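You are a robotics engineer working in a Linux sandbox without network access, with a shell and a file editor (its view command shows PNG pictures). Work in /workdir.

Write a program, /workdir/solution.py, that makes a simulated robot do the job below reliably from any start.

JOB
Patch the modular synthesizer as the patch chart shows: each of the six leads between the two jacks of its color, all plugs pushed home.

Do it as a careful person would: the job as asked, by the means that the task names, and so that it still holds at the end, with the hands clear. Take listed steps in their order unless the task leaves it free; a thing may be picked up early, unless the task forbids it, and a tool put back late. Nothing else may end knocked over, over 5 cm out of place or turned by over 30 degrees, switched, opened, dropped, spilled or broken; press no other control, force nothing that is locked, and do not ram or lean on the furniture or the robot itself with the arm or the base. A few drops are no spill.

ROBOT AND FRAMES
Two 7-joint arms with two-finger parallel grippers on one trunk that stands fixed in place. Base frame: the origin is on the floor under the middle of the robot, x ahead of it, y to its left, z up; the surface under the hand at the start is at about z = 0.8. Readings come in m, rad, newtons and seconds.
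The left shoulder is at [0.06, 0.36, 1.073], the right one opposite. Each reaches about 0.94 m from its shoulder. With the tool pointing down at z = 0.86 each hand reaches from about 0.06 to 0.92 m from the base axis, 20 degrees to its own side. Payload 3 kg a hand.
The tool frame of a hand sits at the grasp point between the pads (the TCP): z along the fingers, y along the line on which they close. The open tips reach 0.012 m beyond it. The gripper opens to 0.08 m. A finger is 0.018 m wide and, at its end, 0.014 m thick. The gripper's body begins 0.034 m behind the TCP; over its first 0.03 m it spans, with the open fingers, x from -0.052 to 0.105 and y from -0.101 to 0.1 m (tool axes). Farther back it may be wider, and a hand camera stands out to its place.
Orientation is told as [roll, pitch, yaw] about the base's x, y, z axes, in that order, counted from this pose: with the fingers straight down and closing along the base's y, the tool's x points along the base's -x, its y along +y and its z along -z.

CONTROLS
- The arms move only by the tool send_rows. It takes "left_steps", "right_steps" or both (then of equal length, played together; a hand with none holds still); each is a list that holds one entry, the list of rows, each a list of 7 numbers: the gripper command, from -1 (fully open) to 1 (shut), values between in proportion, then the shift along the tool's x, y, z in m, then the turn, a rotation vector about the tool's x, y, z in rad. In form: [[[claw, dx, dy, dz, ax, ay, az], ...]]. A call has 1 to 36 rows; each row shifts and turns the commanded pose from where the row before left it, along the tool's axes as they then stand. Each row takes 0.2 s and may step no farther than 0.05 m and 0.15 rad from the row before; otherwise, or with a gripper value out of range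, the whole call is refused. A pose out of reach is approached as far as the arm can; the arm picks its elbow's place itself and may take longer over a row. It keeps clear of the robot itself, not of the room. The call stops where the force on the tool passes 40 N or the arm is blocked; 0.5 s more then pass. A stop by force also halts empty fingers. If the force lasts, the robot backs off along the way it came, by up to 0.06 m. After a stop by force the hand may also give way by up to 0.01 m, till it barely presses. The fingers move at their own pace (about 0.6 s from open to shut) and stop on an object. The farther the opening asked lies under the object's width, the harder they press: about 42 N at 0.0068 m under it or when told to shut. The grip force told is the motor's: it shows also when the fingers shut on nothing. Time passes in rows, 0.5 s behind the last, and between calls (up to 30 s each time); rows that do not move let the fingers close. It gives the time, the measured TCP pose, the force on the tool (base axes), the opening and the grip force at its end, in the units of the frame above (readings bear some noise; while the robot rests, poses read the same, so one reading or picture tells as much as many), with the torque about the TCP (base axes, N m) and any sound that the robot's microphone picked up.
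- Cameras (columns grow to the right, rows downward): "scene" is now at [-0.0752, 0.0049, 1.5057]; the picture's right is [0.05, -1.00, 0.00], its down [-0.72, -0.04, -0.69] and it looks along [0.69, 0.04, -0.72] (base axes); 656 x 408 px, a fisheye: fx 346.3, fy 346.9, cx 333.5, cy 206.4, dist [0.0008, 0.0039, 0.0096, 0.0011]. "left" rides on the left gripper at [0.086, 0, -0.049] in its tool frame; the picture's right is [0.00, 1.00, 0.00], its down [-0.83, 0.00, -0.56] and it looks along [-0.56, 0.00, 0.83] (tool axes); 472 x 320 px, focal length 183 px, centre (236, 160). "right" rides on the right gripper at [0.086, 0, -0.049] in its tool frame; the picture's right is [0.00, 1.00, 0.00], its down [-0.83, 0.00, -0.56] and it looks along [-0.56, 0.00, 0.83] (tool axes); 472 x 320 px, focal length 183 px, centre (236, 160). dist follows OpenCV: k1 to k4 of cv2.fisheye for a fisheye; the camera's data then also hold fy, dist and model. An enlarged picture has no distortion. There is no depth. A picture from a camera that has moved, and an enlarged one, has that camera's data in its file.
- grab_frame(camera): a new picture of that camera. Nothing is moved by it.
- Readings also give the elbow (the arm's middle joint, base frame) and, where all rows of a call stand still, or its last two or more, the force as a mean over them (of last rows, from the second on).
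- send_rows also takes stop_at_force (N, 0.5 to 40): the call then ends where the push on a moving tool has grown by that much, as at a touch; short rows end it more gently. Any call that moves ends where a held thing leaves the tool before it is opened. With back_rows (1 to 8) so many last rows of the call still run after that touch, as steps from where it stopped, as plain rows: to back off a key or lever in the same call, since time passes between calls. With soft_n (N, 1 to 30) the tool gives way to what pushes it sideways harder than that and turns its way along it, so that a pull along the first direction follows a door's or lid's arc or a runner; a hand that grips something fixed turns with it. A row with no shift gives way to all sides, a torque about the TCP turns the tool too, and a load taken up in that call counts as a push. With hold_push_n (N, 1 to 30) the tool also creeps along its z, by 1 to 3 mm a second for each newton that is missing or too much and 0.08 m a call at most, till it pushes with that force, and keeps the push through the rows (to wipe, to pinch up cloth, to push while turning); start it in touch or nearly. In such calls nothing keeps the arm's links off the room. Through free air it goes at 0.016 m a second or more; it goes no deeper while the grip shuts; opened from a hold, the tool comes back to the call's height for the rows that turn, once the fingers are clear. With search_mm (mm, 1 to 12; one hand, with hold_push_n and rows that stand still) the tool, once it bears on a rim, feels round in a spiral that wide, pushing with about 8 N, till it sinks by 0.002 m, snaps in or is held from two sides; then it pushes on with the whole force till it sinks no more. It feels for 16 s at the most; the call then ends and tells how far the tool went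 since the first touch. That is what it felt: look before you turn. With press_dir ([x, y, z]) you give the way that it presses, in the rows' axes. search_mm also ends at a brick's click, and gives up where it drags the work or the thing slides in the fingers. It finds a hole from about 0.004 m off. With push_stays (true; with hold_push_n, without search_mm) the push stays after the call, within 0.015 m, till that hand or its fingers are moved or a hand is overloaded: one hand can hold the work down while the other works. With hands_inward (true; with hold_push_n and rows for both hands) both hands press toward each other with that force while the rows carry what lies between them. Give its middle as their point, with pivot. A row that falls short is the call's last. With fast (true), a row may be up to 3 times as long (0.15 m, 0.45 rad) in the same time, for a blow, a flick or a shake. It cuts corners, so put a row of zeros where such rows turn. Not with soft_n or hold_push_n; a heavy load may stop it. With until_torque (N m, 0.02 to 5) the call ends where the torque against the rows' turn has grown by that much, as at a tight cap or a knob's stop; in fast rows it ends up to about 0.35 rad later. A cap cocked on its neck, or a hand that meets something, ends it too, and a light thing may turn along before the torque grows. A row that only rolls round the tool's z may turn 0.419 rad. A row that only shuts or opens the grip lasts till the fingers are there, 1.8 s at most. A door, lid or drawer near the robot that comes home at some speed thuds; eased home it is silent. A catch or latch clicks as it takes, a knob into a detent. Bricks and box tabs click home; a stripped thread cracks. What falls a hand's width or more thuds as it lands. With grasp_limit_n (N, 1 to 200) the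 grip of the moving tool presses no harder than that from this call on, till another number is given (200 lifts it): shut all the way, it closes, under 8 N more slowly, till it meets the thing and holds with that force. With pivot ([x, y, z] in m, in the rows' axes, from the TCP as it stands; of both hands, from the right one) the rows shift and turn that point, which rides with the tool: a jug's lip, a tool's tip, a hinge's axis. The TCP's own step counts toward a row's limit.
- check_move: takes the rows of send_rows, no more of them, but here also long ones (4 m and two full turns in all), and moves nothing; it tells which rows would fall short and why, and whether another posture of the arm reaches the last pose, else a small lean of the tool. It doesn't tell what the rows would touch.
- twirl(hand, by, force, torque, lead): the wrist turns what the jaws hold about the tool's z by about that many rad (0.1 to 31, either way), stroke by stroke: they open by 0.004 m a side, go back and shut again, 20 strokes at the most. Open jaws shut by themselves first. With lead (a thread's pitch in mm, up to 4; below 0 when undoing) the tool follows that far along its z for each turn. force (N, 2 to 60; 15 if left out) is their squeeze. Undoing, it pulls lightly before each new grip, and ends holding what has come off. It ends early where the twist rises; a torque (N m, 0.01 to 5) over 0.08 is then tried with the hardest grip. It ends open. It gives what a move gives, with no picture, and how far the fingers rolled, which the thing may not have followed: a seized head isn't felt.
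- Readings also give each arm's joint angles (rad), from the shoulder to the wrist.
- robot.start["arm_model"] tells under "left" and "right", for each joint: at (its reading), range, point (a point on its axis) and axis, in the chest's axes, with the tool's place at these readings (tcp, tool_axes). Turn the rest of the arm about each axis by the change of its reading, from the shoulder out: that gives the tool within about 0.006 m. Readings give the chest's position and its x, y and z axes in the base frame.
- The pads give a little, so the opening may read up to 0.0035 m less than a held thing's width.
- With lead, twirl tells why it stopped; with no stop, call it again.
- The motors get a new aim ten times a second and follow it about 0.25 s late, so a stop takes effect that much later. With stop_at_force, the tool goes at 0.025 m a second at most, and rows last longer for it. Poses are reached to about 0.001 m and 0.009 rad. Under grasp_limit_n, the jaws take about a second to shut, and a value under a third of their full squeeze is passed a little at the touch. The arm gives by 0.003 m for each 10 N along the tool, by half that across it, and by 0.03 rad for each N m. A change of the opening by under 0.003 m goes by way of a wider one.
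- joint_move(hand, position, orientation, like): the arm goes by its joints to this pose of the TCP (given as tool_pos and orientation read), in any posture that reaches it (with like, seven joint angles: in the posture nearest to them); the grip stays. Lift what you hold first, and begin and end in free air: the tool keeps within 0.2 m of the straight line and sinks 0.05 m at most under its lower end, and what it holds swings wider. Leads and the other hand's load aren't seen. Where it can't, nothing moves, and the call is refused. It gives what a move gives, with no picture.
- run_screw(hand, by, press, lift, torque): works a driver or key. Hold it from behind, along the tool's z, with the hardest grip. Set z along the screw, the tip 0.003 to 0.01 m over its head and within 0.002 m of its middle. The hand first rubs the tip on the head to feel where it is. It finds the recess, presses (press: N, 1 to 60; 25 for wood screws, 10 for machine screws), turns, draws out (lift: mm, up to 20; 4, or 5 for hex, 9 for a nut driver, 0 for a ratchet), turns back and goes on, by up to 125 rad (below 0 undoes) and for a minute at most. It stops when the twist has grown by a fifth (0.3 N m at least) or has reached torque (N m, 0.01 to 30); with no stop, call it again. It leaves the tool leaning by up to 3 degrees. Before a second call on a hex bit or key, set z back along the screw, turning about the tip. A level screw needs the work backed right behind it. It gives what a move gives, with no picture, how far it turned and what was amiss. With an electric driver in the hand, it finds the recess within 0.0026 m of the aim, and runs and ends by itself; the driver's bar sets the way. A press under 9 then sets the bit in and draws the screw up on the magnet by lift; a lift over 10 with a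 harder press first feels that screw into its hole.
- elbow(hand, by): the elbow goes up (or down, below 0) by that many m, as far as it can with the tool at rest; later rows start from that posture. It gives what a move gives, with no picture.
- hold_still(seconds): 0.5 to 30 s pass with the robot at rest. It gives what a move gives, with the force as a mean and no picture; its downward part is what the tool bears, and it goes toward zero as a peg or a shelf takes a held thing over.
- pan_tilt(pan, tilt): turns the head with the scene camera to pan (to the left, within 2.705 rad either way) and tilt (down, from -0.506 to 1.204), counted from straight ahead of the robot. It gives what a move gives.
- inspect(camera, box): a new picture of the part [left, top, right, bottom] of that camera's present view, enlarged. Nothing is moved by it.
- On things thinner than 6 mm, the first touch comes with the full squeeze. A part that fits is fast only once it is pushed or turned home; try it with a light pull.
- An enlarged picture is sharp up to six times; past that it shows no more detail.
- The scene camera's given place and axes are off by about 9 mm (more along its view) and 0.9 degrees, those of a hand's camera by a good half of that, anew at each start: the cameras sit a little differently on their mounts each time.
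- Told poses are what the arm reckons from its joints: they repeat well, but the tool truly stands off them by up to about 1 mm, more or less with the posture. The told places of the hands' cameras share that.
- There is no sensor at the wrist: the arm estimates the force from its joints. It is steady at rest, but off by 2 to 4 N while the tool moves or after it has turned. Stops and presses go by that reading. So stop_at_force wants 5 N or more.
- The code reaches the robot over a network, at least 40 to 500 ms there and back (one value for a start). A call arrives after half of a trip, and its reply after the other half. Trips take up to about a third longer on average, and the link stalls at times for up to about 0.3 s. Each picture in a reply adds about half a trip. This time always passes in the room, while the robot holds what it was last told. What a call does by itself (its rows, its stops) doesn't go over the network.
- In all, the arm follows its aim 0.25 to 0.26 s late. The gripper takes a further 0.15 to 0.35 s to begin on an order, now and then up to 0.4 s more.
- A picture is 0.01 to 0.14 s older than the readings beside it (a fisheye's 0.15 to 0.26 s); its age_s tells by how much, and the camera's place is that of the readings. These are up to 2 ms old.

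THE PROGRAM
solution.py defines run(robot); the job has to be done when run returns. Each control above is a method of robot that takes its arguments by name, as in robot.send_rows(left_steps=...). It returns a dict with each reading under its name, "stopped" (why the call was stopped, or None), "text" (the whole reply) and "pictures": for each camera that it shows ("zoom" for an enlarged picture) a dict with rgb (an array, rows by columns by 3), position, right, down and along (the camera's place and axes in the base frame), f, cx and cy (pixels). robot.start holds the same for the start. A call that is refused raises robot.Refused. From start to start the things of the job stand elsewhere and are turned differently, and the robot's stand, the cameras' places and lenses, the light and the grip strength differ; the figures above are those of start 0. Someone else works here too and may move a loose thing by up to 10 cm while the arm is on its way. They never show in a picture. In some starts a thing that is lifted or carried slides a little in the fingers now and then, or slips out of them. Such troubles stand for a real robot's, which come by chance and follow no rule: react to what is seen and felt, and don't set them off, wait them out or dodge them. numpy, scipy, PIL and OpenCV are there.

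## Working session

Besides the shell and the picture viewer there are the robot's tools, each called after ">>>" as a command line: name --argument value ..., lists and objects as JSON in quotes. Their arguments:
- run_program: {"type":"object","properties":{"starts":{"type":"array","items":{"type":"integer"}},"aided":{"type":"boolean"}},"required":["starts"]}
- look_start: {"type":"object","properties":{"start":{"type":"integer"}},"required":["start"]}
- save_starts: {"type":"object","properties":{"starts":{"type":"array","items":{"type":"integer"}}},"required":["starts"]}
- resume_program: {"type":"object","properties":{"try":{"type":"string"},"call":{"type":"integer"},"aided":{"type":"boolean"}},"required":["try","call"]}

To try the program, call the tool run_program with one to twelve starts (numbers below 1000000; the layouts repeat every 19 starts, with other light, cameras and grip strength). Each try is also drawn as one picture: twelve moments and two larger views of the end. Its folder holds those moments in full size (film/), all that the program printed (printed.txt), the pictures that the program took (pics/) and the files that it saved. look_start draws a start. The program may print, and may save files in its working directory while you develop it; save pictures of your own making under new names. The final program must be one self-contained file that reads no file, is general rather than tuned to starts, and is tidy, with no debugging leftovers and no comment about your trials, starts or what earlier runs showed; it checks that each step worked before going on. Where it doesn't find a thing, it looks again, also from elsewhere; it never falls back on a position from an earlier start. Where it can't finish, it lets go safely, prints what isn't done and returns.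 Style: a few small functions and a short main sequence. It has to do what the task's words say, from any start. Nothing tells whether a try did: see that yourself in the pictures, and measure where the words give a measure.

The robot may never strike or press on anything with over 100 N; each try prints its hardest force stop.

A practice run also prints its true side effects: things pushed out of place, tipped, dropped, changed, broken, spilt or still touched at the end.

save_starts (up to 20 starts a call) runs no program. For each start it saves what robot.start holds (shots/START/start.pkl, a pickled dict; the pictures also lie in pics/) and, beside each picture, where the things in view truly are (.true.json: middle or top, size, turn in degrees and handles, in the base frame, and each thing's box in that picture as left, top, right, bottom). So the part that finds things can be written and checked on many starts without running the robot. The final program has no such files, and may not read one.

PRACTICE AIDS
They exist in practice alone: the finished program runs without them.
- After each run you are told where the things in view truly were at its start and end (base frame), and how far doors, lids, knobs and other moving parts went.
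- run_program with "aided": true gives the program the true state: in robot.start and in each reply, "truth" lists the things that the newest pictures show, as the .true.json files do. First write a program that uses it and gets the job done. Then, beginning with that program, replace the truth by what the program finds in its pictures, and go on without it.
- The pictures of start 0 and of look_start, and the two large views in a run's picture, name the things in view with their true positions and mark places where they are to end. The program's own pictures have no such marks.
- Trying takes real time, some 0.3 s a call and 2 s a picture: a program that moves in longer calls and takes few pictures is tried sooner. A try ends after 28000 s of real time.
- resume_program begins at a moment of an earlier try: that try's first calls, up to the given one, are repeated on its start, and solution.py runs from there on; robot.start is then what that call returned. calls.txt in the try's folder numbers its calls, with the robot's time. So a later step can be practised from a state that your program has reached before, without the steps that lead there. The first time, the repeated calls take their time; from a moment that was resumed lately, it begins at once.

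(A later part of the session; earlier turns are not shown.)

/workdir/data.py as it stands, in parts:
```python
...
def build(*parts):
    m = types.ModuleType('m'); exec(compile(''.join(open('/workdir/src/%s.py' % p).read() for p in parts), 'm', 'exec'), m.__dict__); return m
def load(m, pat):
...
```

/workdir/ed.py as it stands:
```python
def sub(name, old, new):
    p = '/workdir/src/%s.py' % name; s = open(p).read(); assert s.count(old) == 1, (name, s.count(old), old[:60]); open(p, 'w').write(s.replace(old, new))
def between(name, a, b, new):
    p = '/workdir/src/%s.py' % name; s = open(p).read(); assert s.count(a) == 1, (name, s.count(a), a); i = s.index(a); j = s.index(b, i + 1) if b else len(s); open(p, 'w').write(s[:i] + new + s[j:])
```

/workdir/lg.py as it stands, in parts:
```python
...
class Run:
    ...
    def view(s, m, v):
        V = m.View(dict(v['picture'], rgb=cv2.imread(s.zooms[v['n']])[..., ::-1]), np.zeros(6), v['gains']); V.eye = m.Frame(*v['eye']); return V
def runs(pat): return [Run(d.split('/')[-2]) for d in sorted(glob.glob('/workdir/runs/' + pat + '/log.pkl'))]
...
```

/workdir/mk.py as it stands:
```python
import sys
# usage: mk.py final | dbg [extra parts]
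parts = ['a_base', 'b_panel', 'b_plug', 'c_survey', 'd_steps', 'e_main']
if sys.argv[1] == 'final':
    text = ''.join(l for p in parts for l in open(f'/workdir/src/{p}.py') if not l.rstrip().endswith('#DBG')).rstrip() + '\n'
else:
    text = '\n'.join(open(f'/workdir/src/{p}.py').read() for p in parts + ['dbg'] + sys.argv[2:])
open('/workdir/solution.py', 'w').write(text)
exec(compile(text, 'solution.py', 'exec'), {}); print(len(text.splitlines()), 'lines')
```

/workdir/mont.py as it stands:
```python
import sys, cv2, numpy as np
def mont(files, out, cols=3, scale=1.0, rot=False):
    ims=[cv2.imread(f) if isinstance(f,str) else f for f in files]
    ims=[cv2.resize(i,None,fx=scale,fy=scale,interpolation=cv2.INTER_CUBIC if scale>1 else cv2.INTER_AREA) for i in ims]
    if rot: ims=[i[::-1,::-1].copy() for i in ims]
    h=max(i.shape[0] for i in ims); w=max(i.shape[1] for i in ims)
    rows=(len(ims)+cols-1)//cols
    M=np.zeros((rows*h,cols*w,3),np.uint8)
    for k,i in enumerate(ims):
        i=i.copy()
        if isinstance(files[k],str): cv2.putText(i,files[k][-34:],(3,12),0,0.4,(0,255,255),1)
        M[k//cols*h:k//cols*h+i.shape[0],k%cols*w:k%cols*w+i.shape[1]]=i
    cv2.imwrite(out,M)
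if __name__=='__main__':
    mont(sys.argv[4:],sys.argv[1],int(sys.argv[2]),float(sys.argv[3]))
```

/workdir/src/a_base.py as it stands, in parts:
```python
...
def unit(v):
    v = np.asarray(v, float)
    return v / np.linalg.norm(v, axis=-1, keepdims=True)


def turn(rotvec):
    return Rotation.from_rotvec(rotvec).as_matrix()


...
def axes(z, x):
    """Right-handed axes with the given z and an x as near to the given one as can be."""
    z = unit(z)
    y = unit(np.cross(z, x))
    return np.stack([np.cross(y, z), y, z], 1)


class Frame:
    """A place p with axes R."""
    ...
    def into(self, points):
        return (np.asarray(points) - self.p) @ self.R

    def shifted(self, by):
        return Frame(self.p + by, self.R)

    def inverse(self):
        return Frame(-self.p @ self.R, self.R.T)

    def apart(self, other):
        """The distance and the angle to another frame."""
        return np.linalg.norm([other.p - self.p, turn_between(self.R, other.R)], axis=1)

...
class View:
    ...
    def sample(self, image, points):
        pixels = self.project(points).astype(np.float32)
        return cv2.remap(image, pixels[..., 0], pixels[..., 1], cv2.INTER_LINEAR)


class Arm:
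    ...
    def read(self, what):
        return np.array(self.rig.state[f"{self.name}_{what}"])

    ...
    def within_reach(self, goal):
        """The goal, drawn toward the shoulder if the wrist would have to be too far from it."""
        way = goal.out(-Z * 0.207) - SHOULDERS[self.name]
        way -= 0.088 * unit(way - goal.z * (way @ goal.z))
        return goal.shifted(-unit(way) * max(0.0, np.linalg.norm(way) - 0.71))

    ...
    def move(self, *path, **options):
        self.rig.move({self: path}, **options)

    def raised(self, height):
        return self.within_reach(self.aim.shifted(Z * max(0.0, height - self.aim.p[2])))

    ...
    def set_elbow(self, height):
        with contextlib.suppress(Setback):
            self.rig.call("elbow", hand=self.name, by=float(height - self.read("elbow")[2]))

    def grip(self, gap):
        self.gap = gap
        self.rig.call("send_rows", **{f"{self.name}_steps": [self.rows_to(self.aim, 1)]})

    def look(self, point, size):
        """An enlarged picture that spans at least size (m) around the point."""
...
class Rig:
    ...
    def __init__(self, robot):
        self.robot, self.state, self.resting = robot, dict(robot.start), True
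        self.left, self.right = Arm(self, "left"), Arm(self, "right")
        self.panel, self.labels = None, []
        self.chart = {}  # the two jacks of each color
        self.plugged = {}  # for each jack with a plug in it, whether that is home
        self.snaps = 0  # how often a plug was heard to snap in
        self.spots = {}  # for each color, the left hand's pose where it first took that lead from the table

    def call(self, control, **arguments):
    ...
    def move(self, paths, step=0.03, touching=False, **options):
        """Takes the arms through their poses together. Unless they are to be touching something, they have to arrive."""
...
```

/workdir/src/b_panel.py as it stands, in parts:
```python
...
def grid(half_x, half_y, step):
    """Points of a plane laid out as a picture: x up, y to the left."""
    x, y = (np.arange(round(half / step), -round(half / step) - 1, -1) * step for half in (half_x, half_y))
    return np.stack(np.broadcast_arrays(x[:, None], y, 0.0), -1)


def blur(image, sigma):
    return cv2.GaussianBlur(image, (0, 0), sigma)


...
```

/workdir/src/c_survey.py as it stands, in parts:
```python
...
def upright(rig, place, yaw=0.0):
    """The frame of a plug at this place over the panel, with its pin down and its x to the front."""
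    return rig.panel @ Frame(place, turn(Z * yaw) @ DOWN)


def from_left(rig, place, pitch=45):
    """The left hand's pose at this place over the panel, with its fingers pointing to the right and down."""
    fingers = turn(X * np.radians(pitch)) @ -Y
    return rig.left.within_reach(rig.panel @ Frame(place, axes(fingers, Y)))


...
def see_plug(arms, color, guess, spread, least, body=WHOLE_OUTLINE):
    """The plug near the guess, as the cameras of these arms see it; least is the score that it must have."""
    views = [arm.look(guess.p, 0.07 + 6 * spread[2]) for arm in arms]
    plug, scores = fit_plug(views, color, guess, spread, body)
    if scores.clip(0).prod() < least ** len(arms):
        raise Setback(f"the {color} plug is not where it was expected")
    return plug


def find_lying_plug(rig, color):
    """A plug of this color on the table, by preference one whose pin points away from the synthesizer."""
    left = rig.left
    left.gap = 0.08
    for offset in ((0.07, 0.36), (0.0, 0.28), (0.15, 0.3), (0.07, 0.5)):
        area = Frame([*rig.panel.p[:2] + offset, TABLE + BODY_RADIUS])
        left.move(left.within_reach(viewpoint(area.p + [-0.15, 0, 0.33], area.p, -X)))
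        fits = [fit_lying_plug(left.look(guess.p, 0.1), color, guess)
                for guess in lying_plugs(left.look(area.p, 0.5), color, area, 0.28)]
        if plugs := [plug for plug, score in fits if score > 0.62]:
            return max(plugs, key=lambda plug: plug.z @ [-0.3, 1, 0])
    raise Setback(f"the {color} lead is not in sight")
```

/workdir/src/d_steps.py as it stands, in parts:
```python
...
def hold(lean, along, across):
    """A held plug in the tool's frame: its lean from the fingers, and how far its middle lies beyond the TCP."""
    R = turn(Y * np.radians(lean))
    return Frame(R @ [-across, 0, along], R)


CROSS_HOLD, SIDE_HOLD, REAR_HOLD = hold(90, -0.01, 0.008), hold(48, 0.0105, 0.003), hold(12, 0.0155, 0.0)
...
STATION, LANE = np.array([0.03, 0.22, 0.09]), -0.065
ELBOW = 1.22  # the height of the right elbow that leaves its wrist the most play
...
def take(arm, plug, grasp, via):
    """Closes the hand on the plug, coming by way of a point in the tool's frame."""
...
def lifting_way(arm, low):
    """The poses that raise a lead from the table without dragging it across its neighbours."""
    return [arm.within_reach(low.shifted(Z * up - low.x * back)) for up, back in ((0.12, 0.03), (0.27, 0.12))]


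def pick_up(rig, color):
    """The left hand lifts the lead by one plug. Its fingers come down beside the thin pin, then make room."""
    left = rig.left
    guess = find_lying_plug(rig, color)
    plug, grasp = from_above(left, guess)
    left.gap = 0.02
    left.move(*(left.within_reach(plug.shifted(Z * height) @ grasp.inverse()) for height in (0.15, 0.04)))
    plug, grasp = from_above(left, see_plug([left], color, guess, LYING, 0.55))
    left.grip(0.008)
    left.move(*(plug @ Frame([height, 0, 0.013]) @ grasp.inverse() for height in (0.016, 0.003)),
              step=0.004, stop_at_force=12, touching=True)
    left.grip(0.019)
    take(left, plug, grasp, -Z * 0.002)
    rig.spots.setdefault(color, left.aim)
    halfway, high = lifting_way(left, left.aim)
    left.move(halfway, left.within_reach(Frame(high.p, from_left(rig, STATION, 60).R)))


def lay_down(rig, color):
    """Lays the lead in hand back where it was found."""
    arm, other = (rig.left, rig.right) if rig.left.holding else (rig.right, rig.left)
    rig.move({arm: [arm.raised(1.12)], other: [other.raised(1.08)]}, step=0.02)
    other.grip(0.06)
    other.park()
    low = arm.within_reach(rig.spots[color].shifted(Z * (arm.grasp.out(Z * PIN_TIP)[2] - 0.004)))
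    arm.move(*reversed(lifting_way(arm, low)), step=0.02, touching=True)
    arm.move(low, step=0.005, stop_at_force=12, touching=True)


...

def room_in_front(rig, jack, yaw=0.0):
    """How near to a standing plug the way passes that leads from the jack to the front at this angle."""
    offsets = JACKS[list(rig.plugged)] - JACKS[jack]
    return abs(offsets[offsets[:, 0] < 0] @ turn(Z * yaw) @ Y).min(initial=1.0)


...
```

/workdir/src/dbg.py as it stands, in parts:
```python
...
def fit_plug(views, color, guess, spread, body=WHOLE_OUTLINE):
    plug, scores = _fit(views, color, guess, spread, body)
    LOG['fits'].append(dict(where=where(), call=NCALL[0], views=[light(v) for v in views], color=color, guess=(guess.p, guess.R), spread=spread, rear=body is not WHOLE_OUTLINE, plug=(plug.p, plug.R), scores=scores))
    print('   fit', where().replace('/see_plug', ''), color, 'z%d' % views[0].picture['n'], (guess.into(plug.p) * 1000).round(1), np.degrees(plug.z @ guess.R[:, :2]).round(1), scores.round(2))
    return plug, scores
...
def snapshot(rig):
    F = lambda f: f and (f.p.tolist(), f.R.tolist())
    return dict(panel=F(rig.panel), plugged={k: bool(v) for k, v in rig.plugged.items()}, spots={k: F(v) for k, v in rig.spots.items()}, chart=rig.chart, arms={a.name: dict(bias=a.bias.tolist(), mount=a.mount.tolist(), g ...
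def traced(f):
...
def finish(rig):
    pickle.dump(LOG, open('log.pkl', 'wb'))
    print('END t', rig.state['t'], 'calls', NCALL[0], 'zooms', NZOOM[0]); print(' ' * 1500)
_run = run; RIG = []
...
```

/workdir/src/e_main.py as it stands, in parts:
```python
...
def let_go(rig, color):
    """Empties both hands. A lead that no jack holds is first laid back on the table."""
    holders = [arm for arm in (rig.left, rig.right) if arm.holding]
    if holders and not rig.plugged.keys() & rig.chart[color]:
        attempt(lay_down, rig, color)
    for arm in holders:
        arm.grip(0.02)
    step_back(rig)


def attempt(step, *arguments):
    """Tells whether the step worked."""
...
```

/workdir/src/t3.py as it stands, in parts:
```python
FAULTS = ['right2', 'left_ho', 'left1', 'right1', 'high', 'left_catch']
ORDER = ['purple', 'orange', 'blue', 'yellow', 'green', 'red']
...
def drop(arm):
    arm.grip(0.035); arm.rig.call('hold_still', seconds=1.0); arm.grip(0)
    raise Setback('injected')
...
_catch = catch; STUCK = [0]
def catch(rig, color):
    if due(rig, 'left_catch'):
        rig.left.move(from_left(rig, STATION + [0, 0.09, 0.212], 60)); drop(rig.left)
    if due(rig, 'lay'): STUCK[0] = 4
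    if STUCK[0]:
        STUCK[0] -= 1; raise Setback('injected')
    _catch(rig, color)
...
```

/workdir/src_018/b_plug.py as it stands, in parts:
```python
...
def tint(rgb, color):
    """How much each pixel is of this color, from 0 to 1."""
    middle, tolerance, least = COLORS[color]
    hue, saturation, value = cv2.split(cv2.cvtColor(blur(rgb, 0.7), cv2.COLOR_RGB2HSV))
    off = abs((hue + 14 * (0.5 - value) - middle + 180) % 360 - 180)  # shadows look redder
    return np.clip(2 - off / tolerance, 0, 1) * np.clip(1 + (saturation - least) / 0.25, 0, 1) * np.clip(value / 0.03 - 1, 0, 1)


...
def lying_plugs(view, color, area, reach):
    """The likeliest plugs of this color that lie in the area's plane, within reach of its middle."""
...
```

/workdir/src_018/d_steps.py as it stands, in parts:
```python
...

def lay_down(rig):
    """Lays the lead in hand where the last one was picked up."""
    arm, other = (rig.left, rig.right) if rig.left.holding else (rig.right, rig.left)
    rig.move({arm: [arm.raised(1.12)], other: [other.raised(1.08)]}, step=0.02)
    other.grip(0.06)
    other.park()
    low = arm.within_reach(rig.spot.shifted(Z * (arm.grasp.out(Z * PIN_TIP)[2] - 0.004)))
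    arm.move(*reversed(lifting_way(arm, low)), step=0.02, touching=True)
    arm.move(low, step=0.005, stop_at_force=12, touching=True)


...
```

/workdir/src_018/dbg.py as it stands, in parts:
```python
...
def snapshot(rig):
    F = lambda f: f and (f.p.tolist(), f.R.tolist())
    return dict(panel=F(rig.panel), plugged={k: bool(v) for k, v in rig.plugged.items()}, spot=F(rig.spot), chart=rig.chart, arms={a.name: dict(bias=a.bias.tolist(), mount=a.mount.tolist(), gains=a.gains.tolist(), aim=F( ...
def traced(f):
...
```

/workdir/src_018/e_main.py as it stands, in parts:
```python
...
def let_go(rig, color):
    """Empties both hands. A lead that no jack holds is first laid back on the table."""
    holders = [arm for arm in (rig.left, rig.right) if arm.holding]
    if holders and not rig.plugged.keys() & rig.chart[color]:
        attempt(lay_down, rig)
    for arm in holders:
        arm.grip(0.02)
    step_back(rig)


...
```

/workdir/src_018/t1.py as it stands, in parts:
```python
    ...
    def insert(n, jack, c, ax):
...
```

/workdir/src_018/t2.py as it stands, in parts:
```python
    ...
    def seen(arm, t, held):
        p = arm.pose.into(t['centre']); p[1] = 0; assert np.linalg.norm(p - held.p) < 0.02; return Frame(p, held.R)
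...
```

```bash
cd /workdir && grep -A3 "^-- catch.*#\(136\|324\|602\) " runs/020_start11/printed.txt | grep fit; grep -A3 "^-- catch.*#\(123\|339\|391\) " runs/020_start15/printed.txt | grep fit; ls runs/020_start15/film | head -20; cat my/fv.py | head -20
```

```text
   fit catch/catch purple z37 [ -6.1 -25.9   7.6] [ 3.  -0.3] [0.09 0.55]
   fit catch/catch orange z87 [ -6.9 -17.9 -10.4] [-0.3 -2. ] [0.07 0.65]
   fit catch/catch blue z164 [ 12.5  44.5 -14.2] [2.3 3.9] [0.35 0.02]
   fit catch/catch purple z34 [-35.1  -2.7  30.7] [1.4 0.2] [0.07 0.65]
   fit catch/catch orange z94 [-1.5 43.4 -0.8] [3.6 3.3] [0.35 0.12]
   fit catch/catch orange z107 [-46.2 -27.   -1.9] [-4.6 -4.1] [0.1  0.48]
00_0s.png
01_55s.png
02_102s.png
03_168s.png
04_267s.png
05_419s.png
06_642s.png
07_791s.png
08_976s.png
09_1206s.png
10_1485s.png
11_1822s.png
import sys; sys.path.insert(0,'/workdir')
from lg import *
from data import build, draw
from mont import mont
m=build('a_base','b_panel','b_plug')
# fv.py RUN zoom...  : show fits (picture with outline, tint)
ims=[]
for a in sys.argv[1:]:
    if '_' in a: r=Run(a); continue
    for f in r.log['fits']:
        if f['views'][0]['n']==int(a):
            for v in f['views']:
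                V=r.view(m,v); P=m.Frame(*f['plug']); ims.append(draw(m,V,P,'z%d %s'%(v['n'],f['scores'].round(2)),px=300))
                px=V.sample(m.blur(V.rgb,1.5),P.out(np.array([[[0,0,z] for z in (-0.02,-0.012,0,0.008)]])))
                print(v['n'],V.gains,cv2.cvtColor(px,cv2.COLOR_RGB2HSV)[0].round(2).tolist())
                t=m.tint(V.rgb,f['color']); V.picture=dict(V.picture,rgb=np.dstack([t*t*232]*3)+m.BLACK_LEVEL); V.gains=np.float32(1); ims.append(draw(m,V,P,px=300))
mont(ims,'/workdir/my/a.png',6 if len(ims)>4 else 4)
```

```bash
cd /workdir && python lg.py z 020_start15 4 0.62 32-35 92-95 107-108 20-21
```

```text
(no output)
```

View /workdir/my/a.png

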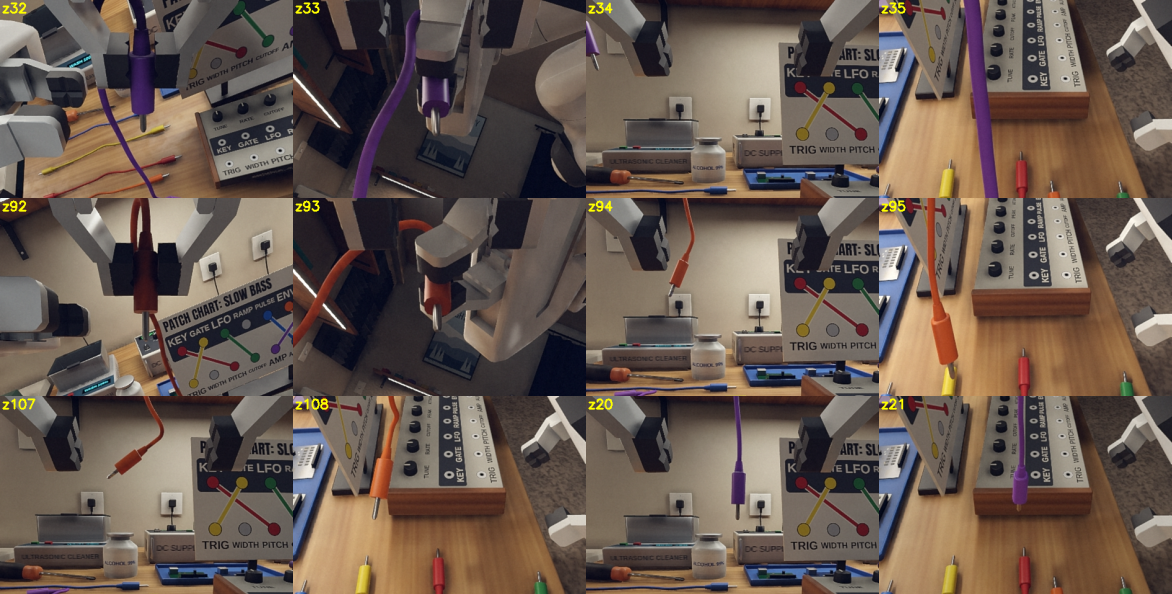

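```bash
cd /workdir && ls runs/019_start23 shots/4 && python - <<'E'
from lg import *
import json
np.set_printoptions(precision=0)
for r in runs('01[5-9]*'):
    s=int(r.name.split('start')[1])%19
    T=[]
    for f in glob.glob('shots/%d/**/*.true.json'%s,recursive=True):
        d=json.load(open(f)); T+= d if isinstance(d,list) else d.get('things',[])
    out=[];seen=set()
    for f in r.log['fits']:
        if f['where']=='pick_up/see_plug' and f['color'] not in seen:
            seen.add(f['color'])
            c=[np.array(t['middle'])+( [0,.14,0] if 'lead' in t['name'] else 0) for t in T if f['color'] in t['name']]
            out.append('%s %d'%(f['color'][0],1000*min(np.linalg.norm(x-f['plug'][0]) for x in c)))
    P=np.array([x['new'][0] for x in r.log['refits'] if x['new']]) if r.log.get('refits') else np.zeros((1,3))
    print(r.name,out,'panel range',np.ptp(P,axis=0)*1000)
E
```

```text
runs/019_start23:
calls.txt
film
film.png
log.pkl
pics
printed.txt
solution.py

shots/4:
pics
start.pklTraceback (most recent call last):
  File "<stdin>", line 13, in <module>
KeyError: 'middle'
```

```bash
cd /workdir && cat > my/mv.py <<'E'
import sys; sys.path.insert(0,'/workdir')
from lg import *
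import json
np.set_printoptions(precision=0)
for r in runs(sys.argv[1]):
    s=int(r.name.split('start')[1])%19
    T=[]
    for f in glob.glob('/workdir/shots/%d/**/*.true.json'%s,recursive=True):
        d=json.load(open(f)); T+= d if isinstance(d,list) else d.get('things',[])
    out=[];seen=set()
    for f in r.log['fits']:
        if f['where']=='pick_up/see_plug' and f['color'] not in seen:
            seen.add(f['color'])
            c=[np.array(t['middle_m'] if 'middle_m' in t else [v for k,v in t.items() if 'middle' in k][0])+( [0,.14,0] if 'lead' in t['name'] else 0) for t in T if f['color'] in t['name']]
            out.append('%s %d'%(f['color'][0],1000*min(np.linalg.norm(x-f['plug'][0]) for x in c)))
    P=np.array([x['new'][0] for x in r.log['refits'] if x['new']]) if r.log.get('refits') else np.zeros((1,3))
    print(r.name,*out,'panel range',np.ptp(P,axis=0)*1000)
E
python -c "
import json,glob
d=json.load(open(glob.glob('/workdir/shots/4/pics/*scene*.true.json')[0])); print(str(d)[:900])"; python my/mv.py '01[5-9]*'
```

```text
{'time_s': 0.0, 'things': [{'name': 'green patch lead', 'centre': [0.546, 0.071, 0.803], 'corners': [[0.53, -0.045, 0.806], [0.552, 0.188, 0.806], [0.552, 0.188, 0.806], [0.53, -0.045, 0.806]], 'top_z': 0.806, 'box': [256, 220, 340, 227]}, {'name': 'green plug', 'centre': [0.554, 0.211, 0.806], 'size': [0.012, 0.012, 0.049], 'yaw': 175.0, 'tilt': 90, 'foot_top_z': [0.8, 0.812]}, {'name': 'green plug', 'centre': [0.528, -0.067, 0.806], 'size': [0.012, 0.012, 0.049], 'yaw': 175.0, 'tilt': 90, 'foot_top_z': [0.8, 0.812]}, {'name': 'orange patch lead', 'centre': [0.589, 0.076, 0.803], 'corners': [[0.578, -0.041, 0.806], [0.59, 0.193, 0.806], [0.59, 0.193, 0.806], [0.578, -0.041, 0.806]], 'top_z': 0.806, 'box': [257, 208, 337, 213]},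 {'name': 'orange plug', 'centre': [0.591, 0.215, 0.806], 'size': [0.012, 0.012, 0.049], 'yaw': 177.0, 'tilt': 90, 'foot_top_z': [0.8, 0.812]}, {'name': 'orange pTraceback (most recent call last):
  File "/workdir/my/mv.py", line 14, in <module>
    c=[np.array(t['middle_m'] if 'middle_m' in t else [v for k,v in t.items() if 'middle' in k][0])+( [0,.14,0] if 'lead' in t['name'] else 0) for t in T if f['color'] in t['name']]
                                                      ~~~~~~~~~~~~~~~~~~~~~~~~~~~~~~~~~~~~~~~~~^^^
IndexError: list index out of range
```

```bash
cd /workdir && sed -i "s/t\['middle_m'\] if 'middle_m' in t else \[v for k,v in t.items() if 'middle' in k\]\[0\]/t['centre']/" my/mv.py && python my/mv.py '01[5-9]*'
```

```text
015_start19 p 4 panel range [0. 0. 0.]
015_start25 p 5 o 7 panel range [1. 1. 0.]
015_start32 p 4 panel range [0. 0. 0.]
016_start38 p 1 panel range [0. 0. 0.]
016_start44 p 1 o 0 b 8 panel range [2. 1. 0.]
016_start51 p 1 panel range [0. 0. 0.]
017_start21 p 1 o 0 b 3 y 0 g 0 r 0 panel range [2. 1. 0.]
017_start57 p 0 o 1 b 12 y 1 g 0 r 0 panel range [2. 1. 0.]
017_start63 p 1 o 1 b 7 y 1 g 0 r 1 panel range [2. 1. 0.]
017_start70 p 0 o 1 b 12 y 2 g 1 r 1 panel range [16.  7.  0.]
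018_start22 p 1 o 2 b 5 y 2 g 3 r 1 panel range [2. 1. 0.]
018_start26 p 2 o 0 b 11 y 1 g 2 r 9 panel range [2. 1. 0.]
018_start29 p 0 o 1 b 3 y 0 g 0 r 0 panel range [2. 1. 0.]
018_start31 p 3 o 1 b 11 y 1 g 0 r 1 panel range [2. 1. 0.]
018_start37 p 1 o 0 b 3 y 0 g 1 r 1 panel range [1. 1. 0.]
018_start54 p 1 o 0 b 5 y 0 g 0 r 0 panel range [1. 1. 0.]
019_start20 p 1 o 2 b 7 y 3 g 1 r 1 panel range [3. 1. 0.]
019_start23 p 1 o 0 b 14 y 0 g 1 r 0 panel range [2. 1. 0.]
019_start24 p 0 o 0 b 4 y 0 g 0 r 0 panel range [1. 1. 0.]
019_start27 p 0 o 1 b 20 y 6 g 1 r 1 panel range [1. 1. 0.]
019_start28 p 1 o 0 b 4 y 0 g 0 r 1 panel range [2. 1. 0.]
019_start50 p 2 o 1 b 12 y 1 g 2 r 2 panel range [2. 1. 0.]
```

```bash
cd /workdir && cat data.py | head -40; cat > my/hs.py <<'E'
import sys; sys.path.insert(0,'/workdir')
from lg import *
from data import build, draw
from mont import mont
m=build('a_base','b_panel','b_plug')
np.set_printoptions(precision=2)
ims=[]
for r in runs(sys.argv[1]):
    last=''
    for f in r.log['fits']:
        w=f['where']
        if w.startswith('catch') and not last.startswith('catch') and (len(sys.argv)>2 or f['scores'].prod()<0.3):
            V=[r.view(m,v) for v in f['views']]; G=m.Frame(*f['guess'])
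            area=m.Frame(G.p,m.axes(V[0].eye.p-G.p,m.Z)); best=None
            for g in m.lying_plugs(V[0],f['color'],area,0.12)+[G]:
                ray=V[0].eye.p-g.p
                g2=m.Frame(g.p,m.axes(np.cross(ray,np.cross(g.z,ray)),ray))
                p,s=m.fit_plug(V,f['color'],g2,[0.03,0.004,0.004,0.4,0.1])
                if best is None or s.clip(0).prod()>best[1].clip(0).prod(): best=p,s,getattr(g,'score',0)
            p,s,sc=best; a=G.R.T@p.z
            print(r.name[4:],f['color'][:3],last[:6],'z%d'%f['views'][0]['n'],((p.p-G.p)*1000).round(),'away %d left %d'%(np.degrees(np.arctan2(-a[0],a[2])),np.degrees(np.arcsin(a[1]))),s,'%.2f'%sc)
        last=w
E
python my/hs.py '020*'
```

```text
import glob, pickle, importlib, sys, types
import numpy as np, cv2
np.set_printoptions(precision=2, suppress=True, linewidth=200)
def build(*parts):
    m = types.ModuleType('m'); exec(compile(''.join(open('/workdir/src/%s.py' % p).read() for p in parts), 'm', 'exec'), m.__dict__); return m
def load(m, pat):
    out = []
    for f in sorted(glob.glob('/workdir/runs/' + pat)):
        d = pickle.load(open(f, 'rb')); d['file'] = f[14:-4]
        if 'views' in d: d['views'] = [m.View(*v) for v in d['views']]
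        if 'view' in d: d['view'] = m.View(*d['view'])
        for k in ('guess', 'panel'):
            if k in d: d[k] = m.Frame(*d[k])
        if 'hands' in d: d['hands'] = [m.Frame(*h) for h in d['hands']]
        out.append(d)
    return out
def draw(m, v, plug, text='', size=0.075, px=220):
    im = (np.sqrt(v.rgb[..., ::-1]) * 255).astype(np.uint8).copy()
    s = px / (size * v.focal / v.eye.into(plug.p)[2]); c = v.project(plug.p)
    M = np.array([[-s, 0, px * 0.36 + s * c[0]], [0, -s, px / 2 + s * c[1]]]); im = cv2.warpAffine(im, M, (int(px * 0.72), px))
    B = m.outline_axes(v.eye.p, plug.p[None], plug.z[None])[0]
    for O in (m.WHOLE_OUTLINE, m.PIN_OUTLINE):
        for p in v.project(plug.p + O.mean(0) @ B) @ M[:, :2].T + M[:, 2]:
            if 0 <= p[0] < im.shape[1] - 1 and 0 <= p[1] < px - 1: im[int(p[1] + .5), int(p[0] + .5)] = (255, 255, 0)
    for i, t in enumerate(text.split('\n')): cv2.putText(im, t, (2, 10 + 11 * i), 0, 0.35, (0, 255, 255), 1)
    return im
start1 ora hand_b z79 [62.  1.  6.] away 5 left -2 [0.   0.63] 0.00
start1 ora pick_u z94 [67. -1.  8.] away 0 left 3 [0.   0.54] 0.00
start1 blu hand_b z125 [  5. -71. -67.] away 79 left -84 [0.64 0.58] 0.68
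start1 yel hand_b z196 [53. 54. 21.] away -4 left 23 [0.73 1.09] 0.66
start1 yel pick_u z209 [47. 52. 19.] away -7 left 16 [0.72 1.01] 0.73
start1 yel pick_u z224 [37. 14. 29.] away 19 left 49 [0.76 0.89] 0.75
start11 pur hand_b z37 [-2. 84. 21.] away -3 left -18 [0.54 0.64] 0.48
start11 pur pick_u z72 [12.  0. -7.] away -11 left 2 [0.   0.66] 0.00
start11 ora pick_u z87 [ 5. 34. 78.] away -161 left 85 [0.42 0.57] 0.54
start11 ora hand_b z128 [12. 19. 78.] away -88 left -81 [0.4  0.51] 0.48
start11 ora pick_u z143 [48. 29. 95.] away 116 left -72 [0.42 0.44] 0.52
start11 blu hand_b z164 [46. 61. 20.] away -11 left 16 [0.61 0.9 ] 0.68
start15 pur hand_b z34 [ 37. -15.   3.] away 0 left -4 [0.06 0.66] 0.00
start15 pur pick_u z71 [ 49. -16.  12.] away -10 left -4 [0.06 0.49] 0.00
start15 ora hand_b z94 [53. 54. 22.] away -10 left 19 [0.68 1.01] 0.61
start15 ora pick_u z107 [43. 16. 31.] away 11 left 52 [0.73 0.82] 0.69
start15 ora pick_u z128 [44. 19. 32.] away 19 left 50 [0.76 0.82] 0.74
start15 gre hand_b z244 [ 19. 106.  54.] away 108 left -76 [0.24 0.21] 0.49
start15 red hand_b z299 [ 42. -11.   5.] away 7 left -1 [0.01 0.44] 0.00
start15 red pick_u z314 [ 33. -15.  11.] away -26 left 1 [0.07 0.32] 0.00
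start15 red pick_u z325 [39. 18. 54.] away -62 left 53 [0.73 0.81] 0.57
start2 blu hand_b z121 [ 24. -17. -73.] away -94 left 73 [0.53 0.61] 0.55
start2 yel hand_b z187 [42. -6.  5.] away 7 left -5 [0.06 0.48] 0.00
start2 yel pick_u z200 [ 40. -26.  14.] away -39 left -1 [0.03 0.64] 0.00
start2 yel pick_u z215 [ 39. -11.  16.] away -23 left 4 [0.05 0.33] 0.00
start2 gre hand_b z236 [ 79. -12.  10.] away 7 left -1 [0.05 0.46] 0.00
start2 gre pick_u z247 [50. 53. 18.] away -11 left 14 [0.63 0.76] 0.63
start2 gre pick_u z260 [49. 51. 18.] away -8 left 13 [0.63 0.76] 0.63
start3 gre hand_b z183 [59. 42. 24.] away 32 left 30 [0.57 0.92] 0.47
start3 red hand_b z261 [ 78. -11.  11.] away 19 left 4 [0.01 0.45] 0.00
start3 red pick_u z274 [41. 18. 37.] away 13 left 61 [0.68 0.7 ] 0.54
start3 red pick_u z288 [46. 27. 39.] away 21 left 54 [0.68 0.7 ] 0.58
start4 yel hand_b z127 [-27. -30. -25.] away 0 left 30 [0.41 0.55] 0.58
start4 gre hand_b z180 [  80. -127.   15.] away -158 left 46 [0.46 0.54] 0.47
start4 gre pick_u z191 [40. 17. 41.] away -10 left 66 [0.66 0.74] 0.63
start4 red hand_b z238 [75. -9.  6.] away 3 left 3 [0.04 0.44] 0.00
start4 red pick_u z249 [37. 11. 31.] away 11 left 60 [0.64 0.72] 0.56
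start4 red pick_u z263 [48. 16. 33.] away 20 left 56 [0.64 0.72] 0.54
```

```bash
cd /workdir && python - <<'E'
from ed import *
sub('a_base','''        self.spots = {}  # for each color, the left hand's pose where it first took that lead from the table''','''        self.picks = []  # the color of each lead that was reached for on the table
        self.spot = None  # the left hand's pose where it took the first one''')
sub('dbg',"spots={k: F(v) for k, v in rig.spots.items()}","spot=F(rig.spot)")
sub('d_steps','''    rig.spots.setdefault(color, left.aim)
    halfway, high = lifting_way(left, left.aim)
    left.move(halfway, left''','''    rig.spot = rig.spot or left.aim
    halfway, high = lifting_way(left, left.aim)
    half_turn = Frame(np.zeros(3), turn(Z * (left.read("orientation")[2] + np.pi / 2) / 2))
    left.move(halfway @ half_turn, left''')
sub('d_steps','''def lay_down(rig, color):
    """Lays the lead in hand back where it was found."""''','''def lay_down(rig):
    """Lays the lead in hand where the first one was found."""''')
sub('d_steps','rig.spots[color].shifted','rig.spot.shifted')
sub('e_main','attempt(lay_down, rig, color)','attempt(lay_down, rig)')
sub('c_survey','''    """A plug of this color on the table, by preference one whose pin points away from the synthesizer."""
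    left = rig.left
''','''    """A plug of this color on the table: the one whose pin points to the left, and after two tries the other."""
    left, tries = rig.left, rig.picks.count(color)
    rig.picks.append(color)
''')
sub('c_survey','''            return max(plugs, key=lambda plug: plug.z @ [-0.3, 1, 0])''','''            return sorted(plugs, key=lambda plug: plug.z @ [0.3, -1, 0])[0 if tries % 4 < 2 else -1]''')
sub('c_survey','6 * spread[2]','6 * max(spread[:3])')
between('d_steps','def catch(rig, color):','def room_in_front','''def find_bent_end(rig, color, station):
    """Brings a plug that hangs off to one side to the station: it is the thickest thing that a lowered lead adds."""
    right, left, low = rig.right, rig.left, rig.left.aim
    points = Frame(station.p + Z * 0.02, axes(station.x, Z)).out(grid(0.06, 0.18, 0.001))

    def thickness():
        view = right.look(station.p, 0.26)
        return blur(view.sample(tint(view.rgb, color), points), 5)

    rig.move({left: [left.raised(low.p[2] + 0.13)],
              right: [station.shifted(station.x * 0.11 + Z * 0.04) @ SIDE_HOLD.inverse()]})
    background = thickness()
    left.move(low, step=0.015)
    for _ in range(3):
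        place = points.reshape(-1, 3)[np.argmax(thickness() - background)]
        print('   bent end', (place - station.p).round(3))#DBG
        left.move(left.within_reach(left.aim.shifted(station.p - place)), step=0.008)
    plug = see_plug([right, left], color, station, [0.04, 0.004, 0.004, 0.3, 0.8], 0.45)
    hang = left.aim.inverse() @ plug
    left.move(left.within_reach(left.aim.shifted(station.p - plug.p)), step=0.008)
    return left.aim @ hang


def between_fingers(rig, plug):
    """A hanging plug as the closing fingers will right it, and the grasp that keeps the hand at its usual slant."""
    away, aside, up = plug.z @ rig.panel.R
    pin = unit(rig.panel.R @ [away, np.clip(aside, -0.1, 0.1), -np.hypot(aside, up)])
    lean = 48 - max(0.0, np.degrees(away) - 5)
    return Frame(plug.p + (pin - plug.z) * 0.007, axes(pin, -rig.panel.x)), hold(lean, 0.0105, 0.003)


def catch(rig, color):
    """The right hand takes the plug that hangs from the left one."""
    right, left, station = rig.right, rig.left, upright(rig, STATION)
    left.move(from_left(rig, STATION + [0, 0.09, 0.212], 60))
    right.set_elbow(ELBOW)
    right.gap = 0.06
    right.move(station.shifted(station.x * 0.085) @ SIDE_HOLD.inverse())
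    try:
        plug = see_plug([right, left], color, station, [0.015, 0.015, 0.015, 0.05, 0.05], 0.6)
    except Setback:
        plug = find_bent_end(rig, color, station)
    for _ in range(3):
        righted, grasp = between_fingers(rig, plug)
        right.move(righted.shifted(righted.x * 0.045) @ grasp.inverse())
        guess, plug = plug, see_plug([right, left], color, plug, [0.004, 0.004, 0.004, 0.06, 0.06], 0.45)
        if plug.apart(guess)[0] < 0.003:
            break
    take(right, *between_fingers(rig, plug), SIDE_HOLD.x * 0.01)
    left.move(from_left(rig, rig.panel.into(right.aim.p) + [0, 0.16, 0.14]))


''')
import re
s=open('src/t3.py').read()
s=s.replace("FAULTS = ['right2', 'left_ho', 'left1', 'right1', 'high', 'left_catch']","FAULTS = ['right2', 'moved', 'left_ho', 'panel1', 'left1', 'panel2']")
s=s.replace("arm.grip(0.035); arm.rig.call('hold_still', seconds=1.0); arm.grip(0)","arm.grip(0.035); arm.rig.call('hold_still', seconds=1.5); arm.grip(0); print('   gap', arm.read('finger_gap'))")
open('src/t3.py','w').write(s)
E
python mk.py dbg t3 && python my/fake.py 0.62 -0.2 | grep "FAULT\|Error\|END\|Not done\|line"| cut -c1-200
```

```text
1092 lines
FAULT moved purple
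FAULT left_ho orange
FAULT panel1 blue
FAULT left1 yellow
FAULT panel2 green
FAULT right2 red
END t 697.5 calls 495 zooms 125
```

```bash
cd /workdir && sed -i "s/print('END t', rig.state\['t'\], 'calls', NCALL\[0\], 'zooms', NZOOM\[0\]); print(' ' \* 1500)/print('=' * 1200); print('END t', rig.state['t'], 'home', sum(rig.plugged.values()))/" src/dbg.py && python mk.py dbg t3
```

```text
1092 lines
```

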